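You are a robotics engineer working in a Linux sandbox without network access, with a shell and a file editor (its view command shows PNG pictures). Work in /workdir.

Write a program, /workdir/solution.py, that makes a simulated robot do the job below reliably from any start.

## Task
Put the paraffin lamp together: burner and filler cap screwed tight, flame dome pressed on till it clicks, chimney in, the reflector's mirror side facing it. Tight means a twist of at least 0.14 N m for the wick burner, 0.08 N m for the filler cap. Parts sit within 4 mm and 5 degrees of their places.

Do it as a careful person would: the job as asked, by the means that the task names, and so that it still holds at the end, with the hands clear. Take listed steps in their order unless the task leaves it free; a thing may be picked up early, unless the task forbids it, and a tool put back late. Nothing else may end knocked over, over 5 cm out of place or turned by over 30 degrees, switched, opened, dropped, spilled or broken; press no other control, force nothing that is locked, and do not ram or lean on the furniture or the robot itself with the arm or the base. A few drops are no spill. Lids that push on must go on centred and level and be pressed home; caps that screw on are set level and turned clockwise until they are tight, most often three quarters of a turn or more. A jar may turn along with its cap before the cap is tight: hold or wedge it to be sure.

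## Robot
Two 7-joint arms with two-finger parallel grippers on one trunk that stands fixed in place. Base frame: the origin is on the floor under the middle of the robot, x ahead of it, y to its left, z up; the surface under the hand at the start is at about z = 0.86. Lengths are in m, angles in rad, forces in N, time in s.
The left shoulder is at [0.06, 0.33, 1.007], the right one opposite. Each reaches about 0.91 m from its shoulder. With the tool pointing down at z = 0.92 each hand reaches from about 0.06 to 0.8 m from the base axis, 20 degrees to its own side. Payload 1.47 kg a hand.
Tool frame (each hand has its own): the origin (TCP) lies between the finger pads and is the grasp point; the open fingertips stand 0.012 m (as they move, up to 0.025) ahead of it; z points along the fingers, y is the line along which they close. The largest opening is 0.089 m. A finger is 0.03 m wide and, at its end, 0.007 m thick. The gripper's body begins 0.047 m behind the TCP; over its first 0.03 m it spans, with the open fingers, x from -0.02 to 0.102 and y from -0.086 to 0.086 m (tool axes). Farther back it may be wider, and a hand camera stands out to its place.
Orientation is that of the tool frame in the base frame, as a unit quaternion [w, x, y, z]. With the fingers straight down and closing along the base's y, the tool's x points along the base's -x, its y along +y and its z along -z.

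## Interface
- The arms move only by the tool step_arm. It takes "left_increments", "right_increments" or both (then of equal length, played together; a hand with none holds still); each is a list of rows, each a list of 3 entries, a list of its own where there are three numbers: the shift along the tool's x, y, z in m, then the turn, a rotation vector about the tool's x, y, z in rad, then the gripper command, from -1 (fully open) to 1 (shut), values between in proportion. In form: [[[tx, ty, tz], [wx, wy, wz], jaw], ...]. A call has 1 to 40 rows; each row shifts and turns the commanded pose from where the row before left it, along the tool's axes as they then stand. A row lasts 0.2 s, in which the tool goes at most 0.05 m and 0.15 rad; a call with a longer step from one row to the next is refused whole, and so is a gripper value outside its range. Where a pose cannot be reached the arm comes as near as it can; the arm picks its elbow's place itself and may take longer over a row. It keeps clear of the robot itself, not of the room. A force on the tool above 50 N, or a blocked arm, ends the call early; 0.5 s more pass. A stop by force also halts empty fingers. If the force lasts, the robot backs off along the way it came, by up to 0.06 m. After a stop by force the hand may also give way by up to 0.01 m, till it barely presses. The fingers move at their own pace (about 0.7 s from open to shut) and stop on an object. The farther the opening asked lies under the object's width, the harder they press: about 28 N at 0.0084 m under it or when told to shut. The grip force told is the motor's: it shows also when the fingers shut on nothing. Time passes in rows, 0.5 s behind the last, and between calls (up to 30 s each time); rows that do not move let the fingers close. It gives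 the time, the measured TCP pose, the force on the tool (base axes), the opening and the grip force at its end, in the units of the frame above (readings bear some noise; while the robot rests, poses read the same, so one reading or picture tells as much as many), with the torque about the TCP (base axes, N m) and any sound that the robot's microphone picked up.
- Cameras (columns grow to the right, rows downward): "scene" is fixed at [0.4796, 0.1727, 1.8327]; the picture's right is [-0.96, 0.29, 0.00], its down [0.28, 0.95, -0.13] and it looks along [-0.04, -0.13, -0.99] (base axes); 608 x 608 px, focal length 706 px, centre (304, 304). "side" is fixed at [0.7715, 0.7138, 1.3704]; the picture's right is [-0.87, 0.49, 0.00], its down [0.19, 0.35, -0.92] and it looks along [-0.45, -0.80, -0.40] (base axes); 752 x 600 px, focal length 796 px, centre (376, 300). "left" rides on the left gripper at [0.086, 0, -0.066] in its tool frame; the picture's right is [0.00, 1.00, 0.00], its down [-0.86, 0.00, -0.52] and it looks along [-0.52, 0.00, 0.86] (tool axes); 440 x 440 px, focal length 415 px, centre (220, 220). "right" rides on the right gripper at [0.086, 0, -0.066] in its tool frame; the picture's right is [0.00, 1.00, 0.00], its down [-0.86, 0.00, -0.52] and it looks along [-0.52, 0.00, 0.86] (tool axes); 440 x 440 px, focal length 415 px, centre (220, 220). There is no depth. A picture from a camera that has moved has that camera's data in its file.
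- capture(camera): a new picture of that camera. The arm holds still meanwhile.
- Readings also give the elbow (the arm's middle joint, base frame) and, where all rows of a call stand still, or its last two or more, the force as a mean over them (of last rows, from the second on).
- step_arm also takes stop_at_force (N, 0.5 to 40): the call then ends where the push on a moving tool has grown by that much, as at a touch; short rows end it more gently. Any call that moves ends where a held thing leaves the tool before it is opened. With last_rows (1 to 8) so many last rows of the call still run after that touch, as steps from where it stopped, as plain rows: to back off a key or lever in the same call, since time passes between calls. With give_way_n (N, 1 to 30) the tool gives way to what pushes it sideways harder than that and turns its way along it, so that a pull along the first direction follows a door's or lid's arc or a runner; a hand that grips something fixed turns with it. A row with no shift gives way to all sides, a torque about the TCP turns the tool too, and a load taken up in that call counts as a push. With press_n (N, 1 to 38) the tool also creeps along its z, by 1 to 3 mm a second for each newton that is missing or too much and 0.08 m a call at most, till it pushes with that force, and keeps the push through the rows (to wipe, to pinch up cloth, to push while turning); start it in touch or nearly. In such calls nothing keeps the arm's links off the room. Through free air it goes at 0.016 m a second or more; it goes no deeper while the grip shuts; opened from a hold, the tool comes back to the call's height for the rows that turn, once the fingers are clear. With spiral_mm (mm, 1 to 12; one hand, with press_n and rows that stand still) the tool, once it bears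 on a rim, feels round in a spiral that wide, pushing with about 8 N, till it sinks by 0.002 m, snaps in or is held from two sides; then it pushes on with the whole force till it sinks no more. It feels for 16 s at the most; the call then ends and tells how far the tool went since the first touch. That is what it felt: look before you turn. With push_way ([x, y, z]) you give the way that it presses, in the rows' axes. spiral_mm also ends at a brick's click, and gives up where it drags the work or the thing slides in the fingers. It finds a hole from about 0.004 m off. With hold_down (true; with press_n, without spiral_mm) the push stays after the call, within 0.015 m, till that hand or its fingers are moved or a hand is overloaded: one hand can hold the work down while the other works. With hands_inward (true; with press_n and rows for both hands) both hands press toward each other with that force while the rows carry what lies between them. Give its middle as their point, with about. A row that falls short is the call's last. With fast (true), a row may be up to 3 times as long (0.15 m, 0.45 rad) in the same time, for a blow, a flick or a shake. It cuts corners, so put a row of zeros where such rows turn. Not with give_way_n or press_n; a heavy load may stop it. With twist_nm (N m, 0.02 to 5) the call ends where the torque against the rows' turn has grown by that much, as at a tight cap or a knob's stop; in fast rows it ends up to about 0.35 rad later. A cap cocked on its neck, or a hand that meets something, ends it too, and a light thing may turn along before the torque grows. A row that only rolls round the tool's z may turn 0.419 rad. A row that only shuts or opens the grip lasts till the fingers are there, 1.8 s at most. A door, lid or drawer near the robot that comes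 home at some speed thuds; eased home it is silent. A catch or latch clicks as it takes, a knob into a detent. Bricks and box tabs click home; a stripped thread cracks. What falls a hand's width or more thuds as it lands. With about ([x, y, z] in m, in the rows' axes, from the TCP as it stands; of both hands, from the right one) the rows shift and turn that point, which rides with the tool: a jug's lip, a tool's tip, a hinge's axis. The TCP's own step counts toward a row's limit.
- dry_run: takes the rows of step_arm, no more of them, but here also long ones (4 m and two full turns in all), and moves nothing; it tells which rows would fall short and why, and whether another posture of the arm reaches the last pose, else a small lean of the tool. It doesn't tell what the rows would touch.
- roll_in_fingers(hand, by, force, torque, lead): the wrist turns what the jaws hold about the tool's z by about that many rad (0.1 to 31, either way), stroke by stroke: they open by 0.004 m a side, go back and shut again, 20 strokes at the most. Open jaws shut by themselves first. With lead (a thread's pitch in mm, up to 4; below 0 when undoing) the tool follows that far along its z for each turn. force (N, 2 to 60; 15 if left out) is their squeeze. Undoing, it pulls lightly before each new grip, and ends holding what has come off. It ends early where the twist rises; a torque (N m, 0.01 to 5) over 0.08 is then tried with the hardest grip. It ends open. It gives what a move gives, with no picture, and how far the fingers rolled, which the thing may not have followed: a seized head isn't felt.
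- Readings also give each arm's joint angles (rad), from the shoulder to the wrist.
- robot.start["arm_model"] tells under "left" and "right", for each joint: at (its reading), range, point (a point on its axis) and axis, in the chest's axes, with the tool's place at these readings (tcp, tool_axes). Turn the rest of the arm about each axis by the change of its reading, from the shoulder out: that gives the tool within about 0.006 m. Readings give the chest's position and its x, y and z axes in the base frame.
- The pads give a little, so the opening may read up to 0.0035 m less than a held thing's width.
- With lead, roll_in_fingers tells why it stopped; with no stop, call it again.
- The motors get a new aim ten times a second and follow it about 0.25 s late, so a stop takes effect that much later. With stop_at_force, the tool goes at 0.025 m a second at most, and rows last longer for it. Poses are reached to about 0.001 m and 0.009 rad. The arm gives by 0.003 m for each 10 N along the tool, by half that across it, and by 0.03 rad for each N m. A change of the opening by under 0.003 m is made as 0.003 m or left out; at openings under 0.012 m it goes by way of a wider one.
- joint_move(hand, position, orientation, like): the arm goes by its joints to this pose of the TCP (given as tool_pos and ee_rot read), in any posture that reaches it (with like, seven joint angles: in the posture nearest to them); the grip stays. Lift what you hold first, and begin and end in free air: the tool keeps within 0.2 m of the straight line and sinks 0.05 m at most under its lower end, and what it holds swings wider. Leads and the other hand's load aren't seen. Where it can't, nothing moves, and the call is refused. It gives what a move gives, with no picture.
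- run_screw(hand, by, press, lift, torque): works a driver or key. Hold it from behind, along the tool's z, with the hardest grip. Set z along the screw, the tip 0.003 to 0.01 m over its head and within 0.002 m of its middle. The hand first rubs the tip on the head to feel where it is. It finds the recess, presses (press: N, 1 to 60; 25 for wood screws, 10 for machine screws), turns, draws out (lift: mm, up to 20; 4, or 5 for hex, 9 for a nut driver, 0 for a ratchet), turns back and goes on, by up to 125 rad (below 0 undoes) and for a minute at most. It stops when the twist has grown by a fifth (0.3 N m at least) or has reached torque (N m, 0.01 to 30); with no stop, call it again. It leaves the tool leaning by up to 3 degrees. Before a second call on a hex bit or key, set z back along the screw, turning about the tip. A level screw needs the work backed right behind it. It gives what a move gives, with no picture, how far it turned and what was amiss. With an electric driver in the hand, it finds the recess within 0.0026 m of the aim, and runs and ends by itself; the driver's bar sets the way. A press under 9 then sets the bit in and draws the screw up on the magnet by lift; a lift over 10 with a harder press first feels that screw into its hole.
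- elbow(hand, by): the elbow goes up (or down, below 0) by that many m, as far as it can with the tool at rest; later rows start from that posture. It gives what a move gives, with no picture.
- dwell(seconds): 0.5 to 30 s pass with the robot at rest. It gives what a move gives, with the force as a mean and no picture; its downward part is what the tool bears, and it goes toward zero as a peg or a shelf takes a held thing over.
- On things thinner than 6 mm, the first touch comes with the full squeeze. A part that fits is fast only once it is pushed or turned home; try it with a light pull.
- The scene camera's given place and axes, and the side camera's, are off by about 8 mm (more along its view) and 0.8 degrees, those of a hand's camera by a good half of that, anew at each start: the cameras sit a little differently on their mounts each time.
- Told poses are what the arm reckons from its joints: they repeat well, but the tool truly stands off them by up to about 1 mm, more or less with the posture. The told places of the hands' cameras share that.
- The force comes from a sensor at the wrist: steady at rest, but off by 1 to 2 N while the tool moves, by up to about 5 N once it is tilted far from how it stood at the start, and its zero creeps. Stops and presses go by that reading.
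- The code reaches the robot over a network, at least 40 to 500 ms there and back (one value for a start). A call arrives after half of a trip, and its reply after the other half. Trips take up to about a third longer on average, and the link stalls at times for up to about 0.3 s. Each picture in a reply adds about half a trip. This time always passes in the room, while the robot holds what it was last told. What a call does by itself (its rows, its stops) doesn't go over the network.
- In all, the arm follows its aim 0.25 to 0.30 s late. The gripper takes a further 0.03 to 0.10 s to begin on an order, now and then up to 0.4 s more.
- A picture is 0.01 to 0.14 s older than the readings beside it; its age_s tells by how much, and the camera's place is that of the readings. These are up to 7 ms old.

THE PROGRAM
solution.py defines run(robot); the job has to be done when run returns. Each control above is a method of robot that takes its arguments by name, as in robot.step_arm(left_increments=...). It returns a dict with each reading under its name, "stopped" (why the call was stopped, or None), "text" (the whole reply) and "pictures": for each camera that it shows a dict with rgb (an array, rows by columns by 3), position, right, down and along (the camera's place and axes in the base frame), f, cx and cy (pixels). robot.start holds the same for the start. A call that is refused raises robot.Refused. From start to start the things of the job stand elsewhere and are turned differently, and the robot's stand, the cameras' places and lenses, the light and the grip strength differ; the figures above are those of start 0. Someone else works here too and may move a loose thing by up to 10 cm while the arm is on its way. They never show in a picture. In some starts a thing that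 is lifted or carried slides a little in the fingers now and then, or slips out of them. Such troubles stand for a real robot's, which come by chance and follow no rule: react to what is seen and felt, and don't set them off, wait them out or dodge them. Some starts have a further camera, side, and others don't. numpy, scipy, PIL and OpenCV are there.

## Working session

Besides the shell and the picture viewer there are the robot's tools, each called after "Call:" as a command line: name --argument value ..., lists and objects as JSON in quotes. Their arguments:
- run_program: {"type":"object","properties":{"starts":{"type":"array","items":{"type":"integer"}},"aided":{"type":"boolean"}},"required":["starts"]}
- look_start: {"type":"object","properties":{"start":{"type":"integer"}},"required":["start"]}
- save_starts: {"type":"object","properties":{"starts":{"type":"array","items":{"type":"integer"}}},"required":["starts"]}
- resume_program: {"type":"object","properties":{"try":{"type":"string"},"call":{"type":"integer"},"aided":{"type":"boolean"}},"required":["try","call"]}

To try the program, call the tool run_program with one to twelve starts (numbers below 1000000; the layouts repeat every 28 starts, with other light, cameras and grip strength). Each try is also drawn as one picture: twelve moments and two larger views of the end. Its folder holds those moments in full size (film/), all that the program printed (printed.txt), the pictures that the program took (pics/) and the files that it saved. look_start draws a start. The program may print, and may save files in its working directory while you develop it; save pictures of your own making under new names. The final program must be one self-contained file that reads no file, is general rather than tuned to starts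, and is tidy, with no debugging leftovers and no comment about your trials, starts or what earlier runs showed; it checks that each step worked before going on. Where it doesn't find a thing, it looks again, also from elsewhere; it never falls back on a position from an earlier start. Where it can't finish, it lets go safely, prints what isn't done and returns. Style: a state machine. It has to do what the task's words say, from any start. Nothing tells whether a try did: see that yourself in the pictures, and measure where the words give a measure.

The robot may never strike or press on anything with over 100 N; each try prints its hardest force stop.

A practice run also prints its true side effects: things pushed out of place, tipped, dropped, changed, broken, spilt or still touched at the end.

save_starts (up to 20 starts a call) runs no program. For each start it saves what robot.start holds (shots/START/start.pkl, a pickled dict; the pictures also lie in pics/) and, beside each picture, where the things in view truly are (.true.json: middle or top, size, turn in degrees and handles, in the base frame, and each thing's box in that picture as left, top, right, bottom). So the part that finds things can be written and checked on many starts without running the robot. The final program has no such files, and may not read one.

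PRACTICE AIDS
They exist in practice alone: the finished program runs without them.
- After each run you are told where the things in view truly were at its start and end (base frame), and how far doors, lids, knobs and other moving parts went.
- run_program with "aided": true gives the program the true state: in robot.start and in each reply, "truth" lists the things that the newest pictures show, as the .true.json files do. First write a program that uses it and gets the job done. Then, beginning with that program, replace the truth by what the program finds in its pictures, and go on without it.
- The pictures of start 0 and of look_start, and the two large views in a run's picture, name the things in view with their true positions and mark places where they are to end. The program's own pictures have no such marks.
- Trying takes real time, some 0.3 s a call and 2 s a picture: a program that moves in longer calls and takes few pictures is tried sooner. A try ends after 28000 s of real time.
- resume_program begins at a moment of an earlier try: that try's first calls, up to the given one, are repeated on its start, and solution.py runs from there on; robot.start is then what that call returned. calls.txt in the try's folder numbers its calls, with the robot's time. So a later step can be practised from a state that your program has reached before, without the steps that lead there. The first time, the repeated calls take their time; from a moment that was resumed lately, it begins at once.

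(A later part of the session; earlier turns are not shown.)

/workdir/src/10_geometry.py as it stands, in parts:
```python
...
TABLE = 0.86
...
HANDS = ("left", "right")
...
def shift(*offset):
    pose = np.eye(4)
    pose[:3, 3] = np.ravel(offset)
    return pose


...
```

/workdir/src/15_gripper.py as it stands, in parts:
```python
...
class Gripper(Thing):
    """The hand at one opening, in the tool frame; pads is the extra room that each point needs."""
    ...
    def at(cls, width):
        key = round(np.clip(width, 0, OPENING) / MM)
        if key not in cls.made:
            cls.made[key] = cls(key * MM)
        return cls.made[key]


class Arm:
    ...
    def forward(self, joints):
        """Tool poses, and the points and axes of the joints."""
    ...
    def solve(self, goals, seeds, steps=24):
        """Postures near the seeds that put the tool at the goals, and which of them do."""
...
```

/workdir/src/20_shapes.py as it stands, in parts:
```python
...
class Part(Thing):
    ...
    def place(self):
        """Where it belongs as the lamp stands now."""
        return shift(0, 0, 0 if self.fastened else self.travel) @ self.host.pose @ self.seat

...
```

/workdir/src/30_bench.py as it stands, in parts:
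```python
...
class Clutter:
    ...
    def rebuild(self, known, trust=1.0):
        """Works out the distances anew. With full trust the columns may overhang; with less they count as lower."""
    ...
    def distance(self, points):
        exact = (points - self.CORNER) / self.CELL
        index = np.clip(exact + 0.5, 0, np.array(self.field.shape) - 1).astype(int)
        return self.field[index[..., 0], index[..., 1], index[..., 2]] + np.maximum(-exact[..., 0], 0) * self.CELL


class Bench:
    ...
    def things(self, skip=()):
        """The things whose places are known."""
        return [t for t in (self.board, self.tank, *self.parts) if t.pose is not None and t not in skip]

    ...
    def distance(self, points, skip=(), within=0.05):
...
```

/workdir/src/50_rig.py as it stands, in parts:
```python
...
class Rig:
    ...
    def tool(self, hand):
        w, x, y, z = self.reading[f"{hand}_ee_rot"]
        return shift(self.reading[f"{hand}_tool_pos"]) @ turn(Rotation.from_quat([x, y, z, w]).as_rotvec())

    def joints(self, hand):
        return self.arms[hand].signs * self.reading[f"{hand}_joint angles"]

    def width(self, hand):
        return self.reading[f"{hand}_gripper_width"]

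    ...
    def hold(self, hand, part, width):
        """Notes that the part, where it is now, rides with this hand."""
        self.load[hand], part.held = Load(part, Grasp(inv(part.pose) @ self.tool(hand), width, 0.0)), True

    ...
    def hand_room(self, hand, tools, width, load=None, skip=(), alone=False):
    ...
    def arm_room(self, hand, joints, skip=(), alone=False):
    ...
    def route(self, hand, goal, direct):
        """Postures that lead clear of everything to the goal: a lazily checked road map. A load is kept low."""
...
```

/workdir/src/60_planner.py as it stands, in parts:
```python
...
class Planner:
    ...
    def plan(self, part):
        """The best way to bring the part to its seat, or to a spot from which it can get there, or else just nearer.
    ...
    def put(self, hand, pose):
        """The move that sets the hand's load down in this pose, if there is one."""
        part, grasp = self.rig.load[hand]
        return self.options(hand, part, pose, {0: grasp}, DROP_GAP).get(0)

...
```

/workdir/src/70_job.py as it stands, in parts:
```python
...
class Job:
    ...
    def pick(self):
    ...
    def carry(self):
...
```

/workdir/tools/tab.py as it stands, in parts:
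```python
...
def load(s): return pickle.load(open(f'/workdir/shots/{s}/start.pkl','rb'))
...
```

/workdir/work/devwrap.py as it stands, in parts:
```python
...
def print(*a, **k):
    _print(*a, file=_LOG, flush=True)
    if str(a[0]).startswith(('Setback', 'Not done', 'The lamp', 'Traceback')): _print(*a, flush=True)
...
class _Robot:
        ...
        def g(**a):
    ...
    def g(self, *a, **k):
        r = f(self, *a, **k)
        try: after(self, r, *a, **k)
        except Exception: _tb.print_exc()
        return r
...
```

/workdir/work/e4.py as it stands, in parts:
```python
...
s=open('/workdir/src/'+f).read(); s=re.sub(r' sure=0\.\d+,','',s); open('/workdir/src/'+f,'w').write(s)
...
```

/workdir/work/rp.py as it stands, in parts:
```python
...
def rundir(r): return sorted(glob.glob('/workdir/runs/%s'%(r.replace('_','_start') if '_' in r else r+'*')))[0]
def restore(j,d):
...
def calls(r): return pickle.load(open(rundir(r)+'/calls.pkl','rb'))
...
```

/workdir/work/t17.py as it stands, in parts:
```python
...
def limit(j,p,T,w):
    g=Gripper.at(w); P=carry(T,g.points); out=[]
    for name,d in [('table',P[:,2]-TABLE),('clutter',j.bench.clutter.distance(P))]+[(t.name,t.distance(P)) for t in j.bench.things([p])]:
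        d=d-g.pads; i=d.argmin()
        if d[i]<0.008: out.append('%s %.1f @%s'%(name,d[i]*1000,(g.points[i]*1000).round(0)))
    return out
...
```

View /workdir/runs/022_start115/film.png

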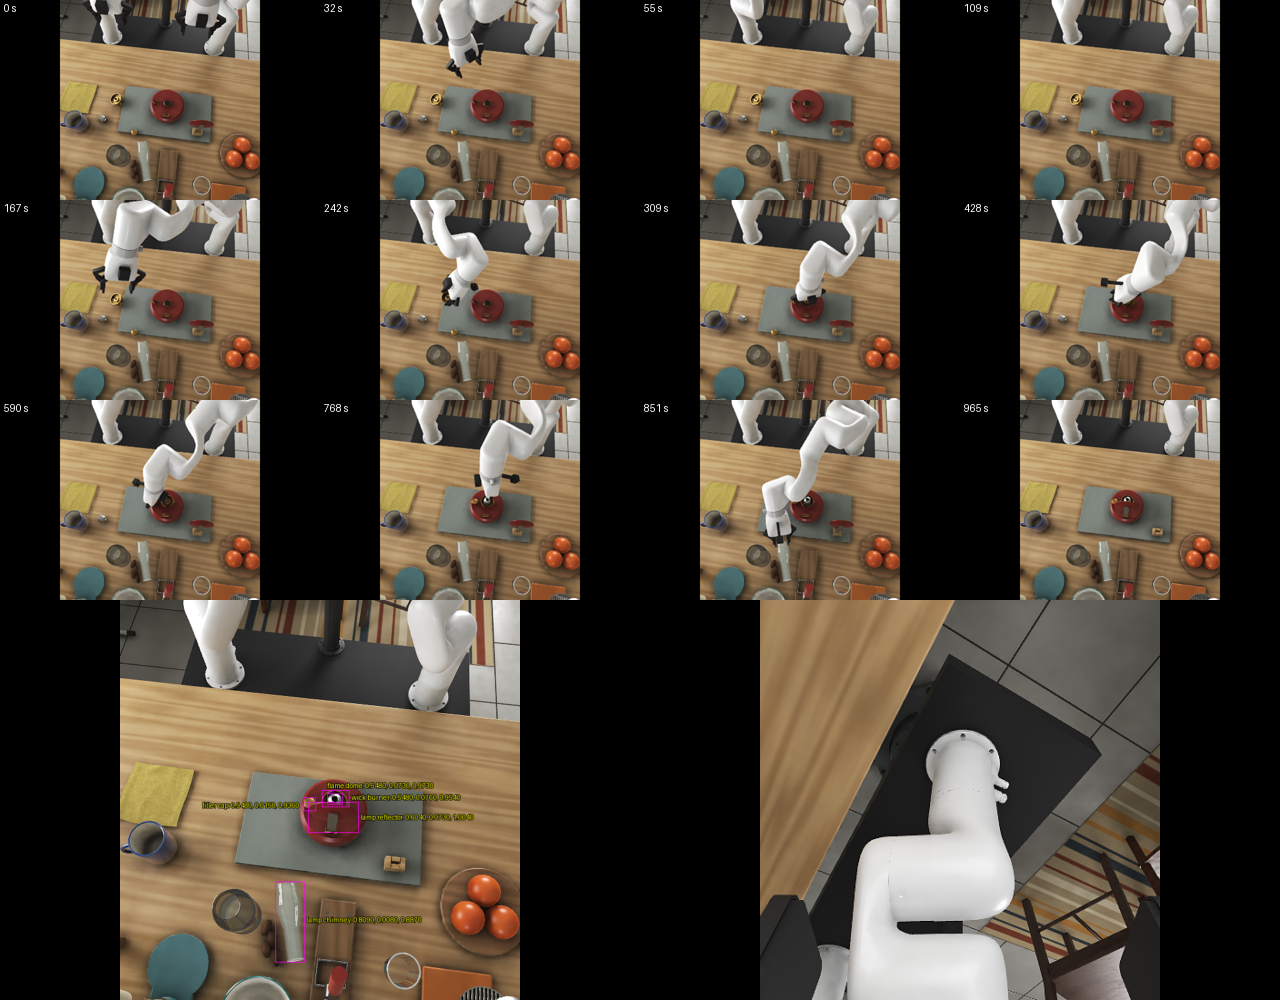

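```bash
cd /workdir/work; export OMP_NUM_THREADS=1; cat t16.py; cat > u1.py <<'EOF'
from t17 import *
import time
def at_call(j,r,n):
    o=[c for c in calls(r) if c[0]<=n][-1][3]; j.rig.reading=o
    for h in HANDS: j.rig.aim[h]=j.rig.tool(h)
def rooms(j,hand,q):
    rig=j.rig; arm=rig.arms[hand]; T=arm.forward(q)[0]; l=rig.load[hand]
    return np.c_[rig.hand_room(hand,T,rig.width(hand)),rig.hand_room(hand,T,rig.width(hand),l),rig.arm_room(hand,q)]*1000
if __name__=='__main__':
    r='022_115'; j=job(r); restore(j,pickle.load(open(rundir(r)+'/state0339.pkl','rb'))); b=j.bench; b.wary=False; p=b.parts[3]; b.clutter.rebuild(b.things(),1)
    at_call(j,r,348); j.rig.hold('left',p,0.0498); at_call(j,r,349); p.pose=j.rig.tool('left')@inv(j.rig.load['left'].grasp.pose)
    rig=j.rig; arm=rig.arms['left']; q=rig.joints('left')
    for d in ([0,0,1],[-1,0,0],[-.7,0,.7]):
        G=np.array([shift(np.array(d)*s)@rig.tool('left') for s in np.arange(0,0.21,0.015)]); Q,ok=arm.solve(G,np.tile(q,(len(G),1)))
        print(d); print(rooms(j,'left',Q).T.round(0)); 
    c=b.clutter; h=((c.field<-0.015)*np.arange(1,46)).max(2); print(np.round(c.CORNER[1]+0.01*np.arange(68,96),2)); 
    for i in range(54,82): print('%.2f'%(c.CORNER[0]+0.01*i),' '.join('%2d'%x for x in h[i,68:96]))
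EOF
python u1.py
```

```text
from t14 import *
def trial(j,p):
    b=j.bench; b.wary=False
    for k in range(3):
        t0=time.time()
        for trust in (1,.9,.5,.25):
            b.clutter.rebuild(b.things(),trust); P=j.planner.plan(p)
            if P: break
        if not P: print('   ',p.name,'NO PLAN',round(time.time()-t0,1)); why(j,p,p.pose,top=6); break
        T=P.pick.path[2]
        print('   ',p.name,'trust',trust,P.hand,'cost %.1f (%.1f %.1f)'%(P.cost,P.pick.cost,P.grasp.cost),'z',T[:3,2].round(2),'at',T[:3,3].round(3),'w',round(P.grasp.width,3),'' if P.spot is None else P.spot[:3,3].round(2),round(time.time()-t0,1),'s')
        if P.spot is None: break
        p.pose=P.spot
if __name__=='__main__':
  PO=pickle.load(open('poses.pkl','rb'))
  for a in sys.argv[1:]:
    r,n,k=a.split(':'); j=job(r); restore(j,pickle.load(open(rundir(r)+'/state%04d.pkl'%int(n),'rb'))); b=j.bench; s=int(r.split('_')[1]); k=int(k)
    for t in b.parts:
        if t.pose is None or t is not b.parts[k]: t.pose=PO[s][t.name]
    b.parts[-1].pose=b.stands(b.parts[-1])[0]
    for t in b.parts[:k]: t.mounted=t.fastened=True
    b.move_tank(b.tank.pose); print(a); trial(j,b.parts[k])
[0, 0, 1]
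[[ 19.  13.  11.  16.  20.  24.  24.  24.  24.  24.  24.  24.  29.  38.]
 [-22.  -2.   2.   8.   5.   2.   2. -22. -22. -22. -22. -22. -22.  10.]
 [ 80.  81.  81.  88.  95. 102. 108.  87.  94.  98.  77.  91.  73.  57.]]
[-1, 0, 0]
[[ 19.  33.  38.  31.  30.  27.  16.  10.   4.  -2.  -5.  -6.  -5.  -5.]
 [-22. -22. -22.  -2.  -2.   2.  12.  10.   4.  -2.  -5.  -6.  -8. -12.]
 [ 80.  82.  72.  75.  80.  85.  90.  88.  97. 106. 115. 100. 106.  88.]]
[-0.7, 0, 0.7]
[[ 19.  24.  37.  45.  46.  45.  45.  46.  46.  45.  46.  45.  45.  45.]
 [-22.  -2.   2.  10.  21.  30.  34.  32.  29.  29.  34.  42.  45.  45.]
 [ 80.  78.  89. 101. 112.  90. 103. 116.  88. 101.  91.  78.  91. 105.]]
[-0.12 -0.11 -0.1  -0.09 -0.08 -0.07 -0.06 -0.05 -0.04 -0.03 -0.02 -0.01  0.    0.01  0.02  0.03  0.04  0.05  0.06  0.07  0.08  0.09  0.1   0.11  0.12  0.13  0.14  0.15]
0.69  0  0  0  0  0  0  0  0  0  0  0  0  0  0  0  0  0  0  0  0  0  0  0  0  0  0  0  0
0.70  0  0  0  0  0  0  0  0  0  0  0  0  0  0  0  0  0  0  0  0  0  0  0  0  0  0  0  0
0.71  0  0  0  0  0  0  0  0  0  0  0  0  0  0  0  0  0  0  0  0  0  0  0  0  0  0  0  0
0.72  0  0  0  0  0  0  0  0  0  0  0  0  0  0  0  0  0  0  0  0  0  0  0  0  0  0  0  0
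0.73  0  0  0  0  0  0  0  0  0  0  0  0  0  0  0  0  0  0  0  0  0  0  0  0  0  0  0  0
0.74  0  0  0  0  0  0  0  0  0  0  0  0  0  0  0  0  0  0  0  0  0  0  0  0  0  0  0  0
0.75  0  0  0  0  0  0  0  0  0  0  0  0  0  0  0  0  0  0  0  0  0  0  0  0  0  0  0  0
0.76  0  0  0  0  0  0  0  0  0  0  0  0  0  0  0  0  0  0  0  0  0  0  0  0  0  0  0  0
0.77  0 14 15 14  0  0  0  0  0  0  0  0  0  0  0  0  0  0  0  0  0  0  0  0  0  0  0  0
0.78 16 19 21 22 22 19  0  0  0  0  3  0  0  0  0  0  0  0  0  0  0  0  0  0  0  0  0  0
0.79 20 22 25 25 25 25 25  0  0  3  4  3  0  0  0  0  0  0  0  0  0  0  0  0  0  0  0  0
0.80 22 25 25 25 25 25 25 25 24  0  5  4  3  0  0  0  0  0  0  0  0  0  0  0  0  0  0  0
0.81 23 25 25 25 25 25 25 25 25 25  6  5  4  3  0  0  0  0  0  0  0  0  0  0  0  0  0  0
0.82 23 25 25 25 25 25 25 25 25 25  7  6  5  4  3  0  0  0  0  0  0  0  0  0  0  0  0  0
0.83 22 25 25 25 25 25 25 25 25 25 25 25  6  5  4  3  0  0  0  0  0  0  0  0  0  0  0  0
0.84 19 24 25 25 25 25 25 25 25 25 25  6  6  5  4  3  0  0  0  0  0  0  0  0  0  0  0  0
0.85 12 18 24 25 25 25 25 25 25 21  7  7  5  5  4  3  0  0  0  0  0  0  0  0  0  0  0  0
0.86  0  0  0  0  0  0 24  1  3  4  7  7  7  5  5  4  0  0  0  0  0  0  0  0  0  0  0  0
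0.87  0  0  0  0  0  0  0  1  3  3  3  4  6  5  5  4  3  0  0  0  0  0  0  0  0  0  0  0
0.88 25 25  0  0  0  0  0  0  2  3  3  5  6  6  5  4  3  0  0  0 10 10  9  6  6  4  3  0
0.89 25 25 25  0  0  0  0  0  1  2  2  3  2  3  4  3  2  0  0  0 11  9  9  8  6  4  3  0
0.90 25 25 25  0  0  0  0  0  0  0  1  2  1  0  0  0  0  0  0  0  9  8 25 25 25  4  3  2
0.91 25 25 25  0  0  0  0  0  0  0  0  1  0  0  0  0  0  0  0  0  8 25 25 25 25 25  3  1
0.92 25 25 25 25  0  0  0  0  0 25 25 25 25 25  0  0  0  0  0  0 25 25 25 25 25 25 22  1
0.93 25 25 25  0  0  0  0 25 25 25 25 25 25 25 25 25  0  0  0 25 25 25 25 25 25 17 25 25
0.94 25 25 25  0  0 15 24 25 25 25 25 25 25 25 25 25 25  0 25 25 25 25 25 25 25 25 25 25
0.95 25 25 25  0 13 21 25 25 25 25 25 25 25 25 25 25 25 25 25 25 25 25 25 25 25 25 25 25
0.96 25 25 25 25 25 25 25 25 25 25 25 25 25 25 25 25 25 25 25 25 25 25 25 25 25 25 25 25
```

```bash
cd /workdir/runs; for s in 117 124 125 118 120 126; do echo == $s; grep -B7 -A6 "Setback" 022_start$s/log.txt | cut -c1-200; done
```

```text
== 117
 377.8 SURVEY wick burner #157 (766 s real)
 387.9 CHOOSE filler cap #162 (774 s real)
 387.9   plan ('right', 7.2, 'tool tilt 31', 'lean 120', 0.0266, array([0.32, 0.03, 0.87]))
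 387.9 PICK filler cap #162 (784 s real)
 405.5   confirm #168 [-0.7 -0.5  0.1] at [0.6547 0.0615 0.873 ] tilt 148.7
 411.6   hold right 0.0268 part in tool [ 0.2  0.  21.2] [-0.866  0.     0.5  ]
 413.1 CARRY filler cap #172 (807 s real)
Setback: no clear way for the right arm.
 413.1 RECOVER filler cap #172 (820 s real)
 413.1 SURVEY filler cap #172 (820 s real)
 413.1 SET_DOWN filler cap #172 (820 s real)
 413.1 CARRY filler cap #172 (820 s real)
 420.1    REFUSED joint_move it found no way there; nothing moved
 420.1    REFUSED joint_move it found no way there; nothing moved
== 124
 361.4 CHECK wick burner #150 (750 s real)
 373.8   measure 0.7 [(154, 0.77), (158, 0.63)] misfit [0.2 1.3 0. ] at [0.4974 0.0741 0.9545] tilt 0.0 | tank at [0.4974 0.0743 0.9124] tilt 0.0
 373.8 SURVEY wick burner #158 (771 s real)
 382.9 CHOOSE filler cap #162 (778 s real)
 382.9   plan ('left', 2.3, 'tool tilt 15', 'lean 15', 0.0266, None)
 382.9 PICK filler cap #162 (784 s real)
 394.3   confirm #167 None at [0.4418 0.2244 0.8801] tilt 0.3
Setback: the filler cap has been moved.
 394.3 RECOVER filler cap #167 (794 s real)
 394.3 SURVEY filler cap #167 (794 s real)
 417.1   shows filler cap True [(177, 0.65), (181, 0.7)] at [0.5193 0.2131 0.8803] tilt 0.5
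 417.1 CHOOSE filler cap #181 (823 s real)
 417.1   plan ('left', 2.3, 'tool tilt 1', 'lean 0', 0.0266, None)
 417.1 PICK filler cap #181 (829 s real)
 428.0   confirm #186 [ 0.4  0.1 -0.1] at [0.5193 0.2131 0.8803] tilt 0.5
 433.9   hold left 0.0265 part in tool [ 0.   0.  31.8] [-0. -0. -1.]
 435.4 CARRY filler cap #190 (845 s real)
Setback: no clear way for the left arm.
 435.4 RECOVER filler cap #190 (850 s real)
 435.4 SURVEY filler cap #190 (850 s real)
 435.4 SET_DOWN filler cap #190 (850 s real)
 435.4 CARRY filler cap #190 (850 s real)
 446.5 LOWER filler cap #193 (865 s real)
 451.3    #195 step_arm stop: TOUCH heard: None
== 125
 182.6   shows wick burner True [(72, 0.61), (75, 0.67)] at [ 0.4633 -0.12    0.8979] tilt 0.3
 201.4   shows flame dome True [(79, 0.78), (83, 0.74)] at [ 0.6558 -0.2577  0.8752] tilt 179.5
 218.2   shows filler cap True [(87, 0.54), (91, 0.54)] at [0.6846 0.2127 0.8807] tilt 0.4
 218.2 CHOOSE wick burner #91 (450 s real)
 218.2   plan ('left', 0.7, 'tool tilt 0', 'lean 0', 0.0576, None)
 218.2 PICK wick burner #91 (468 s real)
 228.7   confirm #95 [0.2 0.7 0.2] at [ 0.4633 -0.12    0.8979] tilt 0.3
Setback: the fingers missed the wick burner.
 237.4 RECOVER wick burner #99 (482 s real)
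 239.2 SURVEY wick burner #100 (483 s real)
 264.4   shows wick burner True [(109, 0.73), (113, 0.74)] at [ 0.5508 -0.1458  0.8983] tilt 0.2
 264.4 CHOOSE wick burner #113 (533 s real)
 264.4   plan ('right', 0.7, 'tool tilt 0', 'lean 0', 0.0576, None)
 264.4 PICK wick burner #113 (550 s real)
--
 423.9   twists [0.14, 0.15, 0.16, 0.12, 0.18, 0.2, 0.21, 0.23, 0.23, 0.23, 0.23, 0.24, 0.25, 0.23, 0.29, -0.02]
 425.9 CHECK wick burner #175 (763 s real)
 444.1   measure 0.64 [(180, 0.61), (184, 0.66)] misfit [0.1 1.3 0. ] at [0.547  0.0241 0.9545] tilt 0.0 | tank at [0.547  0.0241 0.9124] tilt 0.0
 444.1 SURVEY wick burner #184 (789 s real)
 452.9 CHOOSE filler cap #188 (797 s real)
 452.9   plan ('left', 6.2, 'tool tilt 15', 'lean 15', 0.0266, None)
 452.9 PICK filler cap #188 (824 s real)
Setback: no clear way for the left arm.
 463.2 RECOVER filler cap #189 (845 s real)
 463.2 SURVEY filler cap #189 (845 s real)
 472.9 CHOOSE filler cap #191 (852 s real)
 472.9   plan ('left', 9.2, 'tool tilt 30', 'lean 30', 0.0266, None)
 472.9 PICK filler cap #191 (870 s real)
 488.4   confirm #195 [ 1.2 -0.6  0. ] at [0.6846 0.2127 0.8807] tilt 0.4
== 118
 335.5 CHECK wick burner #146 (713 s real)
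 346.4   measure 0.56 [(150, 0.56), (154, 0.54)] misfit [0.1 1.3 0.1] at [ 0.547  -0.0247  0.9545] tilt 0.1 | tank at [ 0.5471 -0.0248  0.9124] tilt 0.0
 346.4 SURVEY wick burner #154 (728 s real)
 354.1 CHOOSE filler cap #158 (735 s real)
 354.1   plan ('right', 2.1, 'tool tilt 0', 'lean 0', 0.0266, None)
 354.1 PICK filler cap #158 (743 s real)
 365.7   confirm #164 [-0.3  0.4 -0.1] at [ 0.4842 -0.18    0.8807] tilt 0.3
Setback: the fingers missed the filler cap.
 372.1 RECOVER filler cap #168 (757 s real)
 373.7 SURVEY filler cap #169 (758 s real)
 392.1   shows filler cap True [(179, 0.75), (182, 0.68)] at [ 0.5371 -0.1648  0.8805] tilt 1.0
 392.1 CHOOSE filler cap #182 (781 s real)
 392.1   plan ('left', 2.2, 'tool tilt 15', 'lean 15', 0.0266, None)
 392.1 PICK filler cap #182 (789 s real)
== 120
 902.7 SURVEY chimney #379 (1660 s real)
 910.0   gone reflector 383
 948.0   shows reflector True [(386, 0.63), (389, 0.56), (392, 0.71)] at [0.6456 0.28   0.9513] tilt 2.1
 948.0 CHOOSE reflector #392 (1745 s real)
 948.0   plan ('left', 2.7, 'tool tilt 45', 'lean 45', 0.007, None)
 948.0 PICK reflector #392 (1746 s real)
 980.8   confirm #397 None at [0.6456 0.28   0.9513] tilt 2.1
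Setback: the reflector has been moved.
 980.8 RECOVER reflector #397 (1767 s real)
 980.8 SURVEY reflector #397 (1767 s real)
1024.7   shows reflector True [(404, 0.62), (407, 0.54), (410, 0.59)] at [0.6458 0.2797 0.9518] tilt 2.1
1024.7 CHOOSE reflector #410 (1843 s real)
1024.7   plan ('left', 2.6, 'tool tilt 45', 'lean 45', 0.007, None)
1024.7 PICK reflector #410 (1844 s real)
== 126
 741.8 CHECK chimney #361 (1309 s real)
 757.2   measure 0.57 [(367, 0.49), (371, 0.63)] misfit [ 0.6 -0.6  0.2] at [0.5979 0.0737 1.0396] tilt 0.2 | tank at [0.5976 0.073  0.9123] tilt 0.0
 757.2 SURVEY chimney #371 (1332 s real)
 765.8 CHOOSE reflector #375 (1340 s real)
 765.8   plan ('right', 3.8, 'tool tilt 60', 'lean 60', 0.007, None)
 765.8 PICK reflector #375 (1342 s real)
 774.8   confirm #381 None at [0.6958 0.2294 0.951 ] tilt 2.3
Setback: the reflector has been moved.
 774.8 RECOVER reflector #381 (1351 s real)
 774.8 SURVEY reflector #381 (1351 s real)
 798.1   shows reflector True [(389, 0.62), (393, 0.47)] at [0.6961 0.2297 0.9511] tilt 1.9
 798.1 CHOOSE reflector #393 (1412 s real)
 798.1   plan ('left', 3.5, 'tool tilt 45', 'lean 45', 0.0137, None)
 798.1 PICK reflector #393 (1414 s real)
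```

```bash
cd /workdir/work; export OMP_NUM_THREADS=1; cat > u2.py <<'EOF'
from u1 import *
def detail(j,hand,q):
    rig=j.rig; T=rig.arms[hand].forward(q)[0][0]; g=Gripper.at(rig.width(hand)); P=carry(T,g.points); pads=g.pads; l=rig.load[hand]; loc=g.points
    if l: loc=np.vstack([loc,carry(inv(l.grasp.pose),l.part.points)]); P=carry(T,loc); pads=np.pad(pads,(0,len(l.part.points)))
    out=[]
    for name,d in [('table',P[:,2]-TABLE),('clutter',j.bench.clutter.distance(P))]+[(t.name,t.distance(P)) for t in j.bench.things() if not t.held]:
        d=d-pads; i=d.argmin()
        if d[i]<0.025: out.append('%s %.1f @%s'%(name,d[i]*1000,(loc[i]*1000).round(0)))
    return out, 'arm %.0f'%(rig.arm_room(hand,q[None])[0]*1000)
def case(r,n0,k,hand,w,nh,nc,spot=None):
    j=job(r); restore(j,pickle.load(open(rundir(r)+'/state%04d.pkl'%n0,'rb'))); b=j.bench; b.wary=False; p=b.parts[k]; b.clutter.rebuild(b.things(),1); rig=j.rig
    P=j.planner.plan(p)
    if nh:
        at_call(j,r,nh); p.pose=rig.tool(hand)@inv(P.grasp.pose); rig.hold(hand,p,w); at_call(j,r,nc); p.pose=rig.tool(hand)@inv(rig.load[hand].grasp.pose)
        goal=j.planner.put(hand,p.place() if P.spot is None else P.spot).joints[-1]
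    else:
        at_call(j,r,nc); goal=P.pick.joints[0]
    return j,hand,goal
CASES=[('022_115',339,3,'left',0.0498,348,349),('022_117',162,1,'right',.0266,171,172),('022_124',181,1,'left',.0266,189,190),('022_125',188,1,'left',.0266,0,189)]
if __name__=='__main__':
  for c in CASES:
    j,hand,goal=case(*c); rig=j.rig; q=rig.joints(hand)
    print(c[0],'start',q.round(2),detail(j,hand,q)); print('   goal',goal.round(2),detail(j,hand,goal))
    for t in range(4):
        t0=time.time()
        try: R_=rig.route(hand,goal,True); print('   ok',len(R_),'%.1f s'%(time.time()-t0))
        except Blocked as e: print('   ',e,'%.1f s'%(time.time()-t0))
EOF
python u2.py
```

```text
022_115 start [-0.72  0.75  0.19  1.22  0.55  0.81 -1.21] (['clutter -22.0 @[62. 16. 86.]'], 'arm 80')
   goal [-0.49 -0.1   0.1   2.28  0.65  1.33 -2.25] ([], 'arm 109')
    no clear way for the left arm 6.5 s
    no clear way for the left arm 6.6 s
    no clear way for the left arm 6.1 s
    no clear way for the left arm 6.1 s
022_117 start [ 0.61  0.5  -0.02  1.64 -0.17  0.48  0.56] ([], 'arm 79')
   goal [ 1.46  0.59 -1.03  1.87  0.04  1.93  2.6 ] ([], 'arm 54')
    no clear way for the right arm 3.0 s
    no clear way for the right arm 3.1 s
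    no clear way for the right arm 3.1 s
    no clear way for the right arm 3.0 s
022_124 start [-0.24  0.04 -0.02  2.05  0.01  1.06  2.01] (['reflector 9.3 @[-24. -48. -68.]'], 'arm 77')
   goal [-0.62  0.21  0.    1.66 -0.    1.27  0.96] (['wick burner 16.9 @[-13.   0.  32.]'], 'arm 115')
   ok 3 0.3 s
   ok 3 1.2 s
   ok 3 0.3 s
   ok 3 0.3 s
022_125 start [ 1.01 -0.55  0.02  1.65  0.01  2.1  -0.02] ([], 'arm 55')
   goal [-0.05  0.88 -0.05  0.74 -0.18  1.66 -0.98] (['clutter 23.0 @[  33.   42. -155.]'], 'arm 39')
    no clear way for the left arm 6.3 s
   ok 2 6.4 s
   ok 2 2.4 s
   ok 2 3.7 s
```

```bash
cd /workdir/work; export OMP_NUM_THREADS=1; cat > u3.py <<'EOF'
from u2 import *
for c in CASES[1:]:
    j,hand,goal=case(*c); rig=j.rig; q=rig.joints(hand); arm=rig.arms[hand]
    L=np.linspace(q,goal,25); print(c[0]); print(rooms(j,hand,L).T.round(0)); print(arm.forward(L)[0][::3,:3,3].T.round(2))
    print([detail(j,hand,x) for x in L[::3]])
    pickle.dump((hand,goal),open('case_%s.pkl'%c[0],'wb'))
EOF
python u3.py
```

```text
022_117
[[ 32.  23.   8.  -6.  -6. -15. -25. -33. -40. -45. -48. -50. -50. -49. -46. -42. -37. -30. -22. -12.  -2.   9.  21.  34.  46.]
 [ 32.  16.  -3.  -6. -19. -30. -39. -47. -52. -56. -58. -59. -58. -56. -52. -46. -40. -32. -24. -14.  -4.   7.  19.  32.  45.]
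 [ 79.  75.  71.  66.  57.  50.  48.  46.  43.  42.  42.  39.  37.  36.  36.  39.  44.  49.  55.  62.  68.  68.  64.  59.  54.]]
[[ 0.65  0.62  0.59  0.55  0.51  0.47  0.42  0.38  0.34]
 [ 0.06  0.02 -0.02 -0.07 -0.11 -0.14 -0.17 -0.19 -0.2 ]
 [ 0.94  0.9   0.86  0.85  0.84  0.85  0.87  0.9   0.93]]
[([], 'arm 79'), (['table -6.2 @[-9.  0. 42.]', 'clutter 24.2 @[112.  14. -82.]', 'board -5.7 @[ 1.  0. 32.]', 'tank 10.1 @[-24. -48. -68.]', 'wick burner 18.5 @[-56. -16. -80.]'], 'arm 66'), (['table -39.4 @[-9.  0. 42.]', 'clutter 24.2 @[112. -14. -82.]', 'board -5.9 @[-16.  20.  -5.]', 'tank -4.2 @[-56. -16. -80.]', 'wick burner 15.5 @[ -56.  -16. -100.]'], 'arm 48'), (['table -56.2 @[-9.  0. 42.]', 'board -8.6 @[ -8. -52. -33.]', 'tank -11.5 @[-56. -16. -80.]', 'wick burner 22.3 @[ -56.  -16. -120.]'], 'arm 42'), (['table -58.0 @[-9.  0. 42.]', 'board -9.0 @[-24. -48. -47.]', 'tank 3.1 @[ -56.  -16. -120.]', 'flame dome 15.1 @[ 76. -14. -64.]'], 'arm 37'), (['table -46.5 @[-5. -9. 40.]', 'board -8.9 @[-24. -48. -47.]', 'tank 20.8 @[ -56.  -16. -120.]', 'flame dome 23.5 @[  8. -65. -44.]'], 'arm 39'), (['table -23.8 @[-9.  0. 42.]', 'board -0.3 @[-24. -48. -47.]'], 'arm 55'), (['table 7.4 @[-9.  0. 42.]'], 'arm 68'), ([], 'arm 54')]
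022_124
[[  9.   9.   8.   8.  11.  14.  13.  15.  18.  20.  14.   6.   3.  -2.   1.  -4.  -3.  -2.  -3.  -4.   2.   6.   9.  13.  20.]
 [  9.   9.   8.   8.  11.  14.  11.   8.  11.  13.  14.   6.  -1.  -2.  -3.  -4.  -7.  -6.  -3.  -4.  -0.   2.   2.   9.  17.]
 [ 77.  80.  84.  88.  92.  97. 102. 101.  99. 101. 101. 101. 102. 102. 103. 103. 104. 105. 106. 107. 109. 110. 112. 113. 115.]]
[[0.52 0.52 0.52 0.52 0.52 0.52 0.51 0.51 0.5 ]
 [0.21 0.19 0.16 0.14 0.11 0.09 0.07 0.04 0.02]
 [0.95 0.96 0.96 0.97 0.98 0.99 0.99 1.   1.01]]
[(['reflector 9.3 @[-24. -48. -68.]'], 'arm 77'), (['tank 20.6 @[ 15. -20.  25.]', 'reflector 7.8 @[-24. -48. -47.]'], 'arm 88'), (['tank 10.6 @[13.  0. 32.]', 'reflector 21.9 @[-24. -48. -47.]'], 'arm 102'), (['tank 13.3 @[ 8.  8. 32.]', 'wick burner 20.5 @[ 15. -13.  25.]'], 'arm 101'), (['tank 19.7 @[13.  0. 32.]', 'wick burner -0.5 @[13.  0. 32.]'], 'arm 102'), (['tank 14.8 @[ 9.  9. 32.]', 'wick burner -3.9 @[ 9.  9. 32.]'], 'arm 103'), (['tank 22.3 @[-8.  8. 32.]', 'wick burner -3.3 @[-8.  8. 32.]'], 'arm 106'), (['wick burner 1.5 @[-8.  8. 32.]'], 'arm 110'), (['wick burner 16.9 @[-13.   0.  32.]'], 'arm 115')]
022_125
[[192. 181. 169. 151. 151. 151. 137. 137. 133. 115.  94.  69.  43.  34.  16.  18.  16.  23.  24.  40.  58.  39.  25.  28.  23.]
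 [192. 181. 169. 151. 151. 151. 137. 137. 133. 115.  94.  69.  43.  34.  16.  18.  16.  23.  24.  40.  58.  39.  25.  28.  23.]
 [ 55.  71.  88. 104. 120. 135. 151. 166. 166. 166. 157. 151. 142. 132. 128. 125. 128. 119. 119. 112. 118. 105.  75.  56.  39.]]
[[0.17 0.24 0.32 0.41 0.49 0.57 0.63 0.68 0.7 ]
 [0.52 0.55 0.56 0.55 0.52 0.47 0.41 0.32 0.23]
 [1.26 1.25 1.24 1.22 1.18 1.14 1.09 1.03 0.96]]
[([], 'arm 55'), ([], 'arm 104'), ([], 'arm 151'), ([], 'arm 166'), ([], 'arm 142'), (['clutter 18.0 @[ 15. -20.  14.]'], 'arm 125'), (['clutter 24.2 @[ 94. -14. -64.]'], 'arm 119'), ([], 'arm 105'), (['clutter 23.0 @[  33.   42. -155.]'], 'arm 39')]
```

```bash
cd /workdir/runs; grep -n -A48 "CHOOSE reflector" 022_start116/log.txt | cut -c1-230 | head -64
```

```text
117: 883.0 CHOOSE reflector #415 (1577 s real)
118- 883.0   plan ('left', 1.1, 'tool tilt 45', 'lean 45', 0.0137, None)
119- 883.0 PICK reflector #415 (1578 s real)
120- 891.0   confirm #420 [ 0.5 -0.8  0.1] at [0.6456 0.1302 0.9506] tilt 1.9
121- 897.6   hold left 0.0134 part in tool [-74.2  -4.8  93.2] [ 0.707  0.    -0.707]
122- 899.1 CARRY reflector #424 (1591 s real)
123- 902.1 ALIGN reflector #426 (1595 s real)
124- 916.4   measure 0.27 [(428, 0.53), (432, 0.07), (436, 0.04)] misfit [48.7 26.9 20.3] at [ 0.6066 -0.0028  1.0271] tilt 20.3 | tank at [ 0.548  -0.0233  0.9123] tilt 0.0
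125- 936.8   measure 0.24 [(428, 0.5), (432, 0.08), (436, 0.05), (441, 0.16)] misfit [47.2 27.4 19.9] at [ 0.606  -0.0039  1.0278] tilt 19.9 | tank at [ 0.5481 -0.0234  0.9123] tilt 0.0
126- 951.5   measure 0.19 [(428, 0.34), (432, 0.13), (436, 0.16), (441, 0.17), (445, 0.1)] misfit [24.4 21.  11.1] at [ 0.6057 -0.0152  1.0245] tilt 11.1 | tank at [ 0.5484 -0.0236  0.9123] tilt 0.0
127-Setback: the reflector is not to be made out in the fingers.
128- 951.5 RECOVER reflector #445 (1684 s real)
129- 951.5 SURVEY reflector #445 (1684 s real)
130- 951.5 SET_DOWN reflector #445 (1684 s real)
131- 951.5 CARRY reflector #445 (1684 s real)
132- 970.6 ALIGN reflector #449 (1702 s real)
133- 987.1   measure 0.3 [(451, 0.73), (456, 0.07), (460, 0.09)] misfit [24.8 50.5  7.5] at [0.6532 0.1422 1.    ] tilt 7.5 | tank at [ 0.5484 -0.0236  0.9123] tilt 0.0
134-1007.3   measure 0.31 [(451, 0.55), (456, 0.04), (460, 0.36), (464, 0.04)] misfit [42.1 69.7 34.1] at [0.6524 0.1318 1.0065] tilt 34.1 | tank at [ 0.5484 -0.0236  0.9123] tilt 0.0
135-1021.8   measure 0.29 [(451, 0.55), (456, 0.06), (460, 0.36), (464, 0.02), (468, 0.21)] misfit [42.9 68.8 33.7] at [0.6522 0.1312 1.0058] tilt 33.7 | tank at [ 0.5484 -0.0236  0.9123] tilt 0.0
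136-Setback: the reflector is not to be made out in the fingers.
137-1021.8 RECOVER reflector #468 (1814 s real)
138-1021.8 SURVEY reflector #468 (1814 s real)
139-1021.8 SET_DOWN reflector #468 (1814 s real)
140-1021.8 CARRY reflector #468 (1814 s real)
141-1037.6 ALIGN reflector #471 (1837 s real)
142-1056.3   measure 0.37 [(473, 0.61), (478, 0.12), (482, 0.17)] misfit [21.5 81.2 24.3] at [0.6515 0.1418 1.0244] tilt 24.3 | tank at [ 0.5484 -0.0236  0.9123] tilt 0.0
143-1076.5   measure 0.34 [(473, 0.61), (478, 0.11), (482, 0.17), (486, 0.12)] misfit [20.9 81.7 24.1] at [0.6514 0.1421 1.0251] tilt 24.1 | tank at [ 0.5484 -0.0236  0.9123] tilt 0.0
144-1091.4   measure 0.3 [(473, 0.61), (478, 0.11), (482, 0.17), (486, 0.15), (490, -0.02)] misfit [20.6 82.6 24.3] at [0.6513 0.1427 1.0258] tilt 24.2 | tank at [ 0.5484 -0.0236  0.9123] tilt 0.0
145-Setback: the reflector is not to be made out in the fingers.
146-1091.4 RECOVER reflector #490 (1946 s real)
147-1091.4 SURVEY reflector #490 (1946 s real)
148-1091.4 SET_DOWN reflector #490 (1946 s real)
149-1091.4 CARRY reflector #490 (1946 s real)
150-1107.8 LOWER reflector #494 (1967 s real)
151-1109.9    #496 step_arm stop: TOUCH heard: None
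152-1112.3    #498 step_arm stop: TOUCH heard: None
153-1114.5    #500 step_arm stop: TOUCH heard: None
154-1117.6    #502 step_arm stop: TOUCH heard: None
155-1119.9    #504 step_arm stop: TOUCH heard: None
156-1122.2    #506 step_arm stop: TOUCH heard: None
157-1124.5    #508 step_arm stop: TOUCH heard: None
158-1125.4 ALIGN reflector #509 (1984 s real)
159-1139.4   measure 0.36 [(511, 0.75), (516, 0.09), (519, -0.01)] misfit [282.1  24.7  16.9] at [0.3991 0.2941 0.9714] tilt 16.9 | tank at [ 0.5484 -0.0236  0.9123] tilt 0.0
160-1150.6   measure 0.26 [(511, 0.65), (516, -0.0), (519, 0.01), (523, 0.08)] misfit [274.3  17.9  20.5] at [0.3982 0.2798 0.9632] tilt 20.5 | tank at [ 0.5484 -0.0236  0.9123] tilt 0.0
161-1163.3   measure 0.25 [(511, 0.6), (516, -0.03), (519, 0.08), (523, -0.04), (527, 0.34)] misfit [318.5  48.9  28.4] at [0.3984 0.2922 0.9897] tilt 28.4 | tank at [ 0.5484 -0.0236  0.9123] tilt 0.0
162-Setback: the reflector is not to be made out in the fingers.
163-1163.3 RECOVER reflector #527 (2043 s real)
164-1163.3 SURVEY reflector #527 (2043 s real)
165-1163.3 SET_DOWN reflector #527 (2043 s real)
```

```bash
cd /workdir/runs; grep -n -A40 "CHOOSE chimney" 022_start122/log.txt | cut -c1-230 | head -44; grep -n -B14 -A22 -m1 "Setback" 022_start123/log.txt | cut -c1-230
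```

```text
86: 756.4 CHOOSE chimney #363 (1218 s real)
87- 756.4   plan ('right', 0.6, 'tool tilt 30', 'lean 30', 0.0376, None)
88- 756.4 PICK chimney #363 (1244 s real)
89- 773.5   confirm #369 [2.  1.5 0. ] at [0.6278 0.1196 0.9553] tilt 0.2
90- 779.0   hold right 0.0375 part in tool [-64.   0. 113.] [ 0.5    0.    -0.866]
91- 780.4 CARRY chimney #373 (1262 s real)
92- 785.1 ALIGN chimney #376 (1269 s real)
93- 798.6   measure 0.26 [(378, 0.34), (382, 0.28), (386, 0.1)] misfit [38.6 32.5 14.1] at [ 0.6063 -0.0076  1.0702] tilt 14.1 | tank at [ 0.5972 -0.0243  0.9124] tilt 0.0
94- 814.8   measure 0.22 [(378, 0.4), (382, 0.21), (386, 0.08), (391, 0.11)] misfit [39.  35.  14.2] at [ 0.6085 -0.0094  1.0726] tilt 14.2 | tank at [ 0.5974 -0.0238  0.9124] tilt 0.0
95- 830.7   measure 0.23 [(378, 0.31), (382, 0.32), (386, 0.09), (391, 0.05), (394, 0.31)] misfit [39.5 33.1 14.8] at [ 0.6068 -0.008   1.0705] tilt 14.8 | tank at [ 0.5973 -0.0238  0.9124] tilt 0.0
96-Setback: the chimney is not to be made out in the fingers.
97- 830.7 RECOVER chimney #394 (1479 s real)
98- 830.7 SURVEY chimney #394 (1479 s real)
99- 830.7 SET_DOWN chimney #394 (1479 s real)
100- 830.7 CARRY chimney #394 (1480 s real)
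101- 853.5 LOWER chimney #398 (1510 s real)
102- 857.2    #400 step_arm stop: TOUCH heard: None
103- 859.4    #402 step_arm stop: TOUCH heard: None
104- 861.7    #404 step_arm stop: TOUCH heard: None
105- 863.9    #406 step_arm stop: TOUCH heard: None
106- 866.2    #408 step_arm stop: TOUCH heard: None
107- 868.4    #410 step_arm stop: TOUCH heard: None
108- 870.6    #412 step_arm stop: TOUCH heard: None
109- 871.6 ALIGN chimney #413 (1533 s real)
110- 882.0   measure 0.4 [(415, 0.32), (418, 0.46), (421, 0.45)] misfit [277.3  12.2  15.1] at [0.5071 0.3163 0.9638] tilt 15.1 | tank at [ 0.5973 -0.0238  0.9124] tilt 0.0
111- 882.0   hold right 0.0356 part in tool [-40.5  -2.7 150.4] [ 0.261  0.008 -0.965]
112-Traceback (most recent call last):
113-  File "solution.py", line 2161, in run
114-    try: job.run()
115-         ~~~~~~~^^
116-  File "solution.py", line 1775, in run
117-    state = state()
118-  File "solution.py", line 2147, in g
119-    return f(self)
120-  File "solution.py", line 1910, in align
121-    self.spot, = self.bench.stands(part)
122-    ^^^^^^^^^^
123-ValueError: not enough values to unpack (expected 1, got 0)
124-
47- 480.0 RELEASE filler cap #199 (898 s real)
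48- 480.0   height -0.8 [-0.6 -0.4 -0.1]
49- 483.1 FASTEN filler cap #201 (901 s real)
50- 483.1 SCREW filler cap #201 (901 s real)
51- 483.1   stroke ('left', 0.95)
52- 598.4    #248 step_arm stop: TWIST heard: None
53- 603.7   twists [0.03, 0.01, 0.03, 0.01, 0.02, 0.01, 0.03, 0.01, 0.03, 0.01, -0.1, 0.12, 0.15, 0.15, 0.17, 0.01]
54- 605.6 CHECK filler cap #254 (1075 s real)
55- 618.0   measure 0.66 [(258, 0.68), (262, 0.58)] misfit [0.1 0.7 0.1] at [ 0.4974 -0.0345  0.9364] tilt 0.1 | tank at [0.4977 0.0234 0.9124] tilt 0.0
56- 618.0 SURVEY filler cap #262 (1088 s real)
57- 625.4 CHOOSE flame dome #266 (1094 s real)
58- 625.4   plan ('left', 6.7, 'tool tilt 60', 'lean 120', 0.033, array([ 0.38, -0.16,  0.88]))
59- 625.4 PICK flame dome #266 (1121 s real)
60- 649.1    #270 joint_move stop: stopped (right hand): the arm was blocked; the commanded pose is now the measured one heard: None
61:Setback: the left arm was stopped: stopped (right hand): the arm was blocked; the commanded pose is now the measured one.
62- 649.1 RECOVER flame dome #270 (1136 s real)
63- 649.1 SURVEY flame dome #270 (1136 s real)
64- 656.7 CHOOSE flame dome #275 (1143 s real)
65- 656.7   plan ('left', 6.7, 'tool tilt 60', 'lean 120', 0.033, array([ 0.38, -0.16,  0.88]))
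66- 656.7 PICK flame dome #275 (1171 s real)
67- 678.2    #278 joint_move stop: stopped (right hand): the arm was blocked; the commanded pose is now the measured one heard: None
68-Setback: the left arm was stopped: stopped (right hand): the arm was blocked; the commanded pose is now the measured one.
69- 678.2 RECOVER flame dome #278 (1186 s real)
70- 678.2 SURVEY flame dome #278 (1186 s real)
71- 686.4 CHOOSE flame dome #283 (1193 s real)
72- 686.4   plan ('left', 6.7, 'tool tilt 60', 'lean 120', 0.033, array([ 0.38, -0.16,  0.88]))
73- 686.4 PICK flame dome #283 (1237 s real)
74- 709.0   confirm #288 [0.3 0.3 0.7] at [ 0.3576 -0.2168  0.8734] tilt 178.9
75- 715.6   hold left 0.0328 part in tool [ 5.7 -0.  14.3] [-0.866 -0.     0.5  ]
76-Setback: the left hand did not get through: None.
77- 716.9 RECOVER flame dome #292 (1260 s real)
78- 716.9 SURVEY flame dome #292 (1260 s real)
79- 716.9 SET_DOWN flame dome #292 (1260 s real)
80- 716.9 CARRY flame dome #292 (1260 s real)
81- 716.9    REFUSED joint_move it found no way there; nothing moved
82- 716.9    REFUSED joint_move it found no way there; nothing moved
83- 716.9    REFUSED joint_move it found no way there; nothing moved
```

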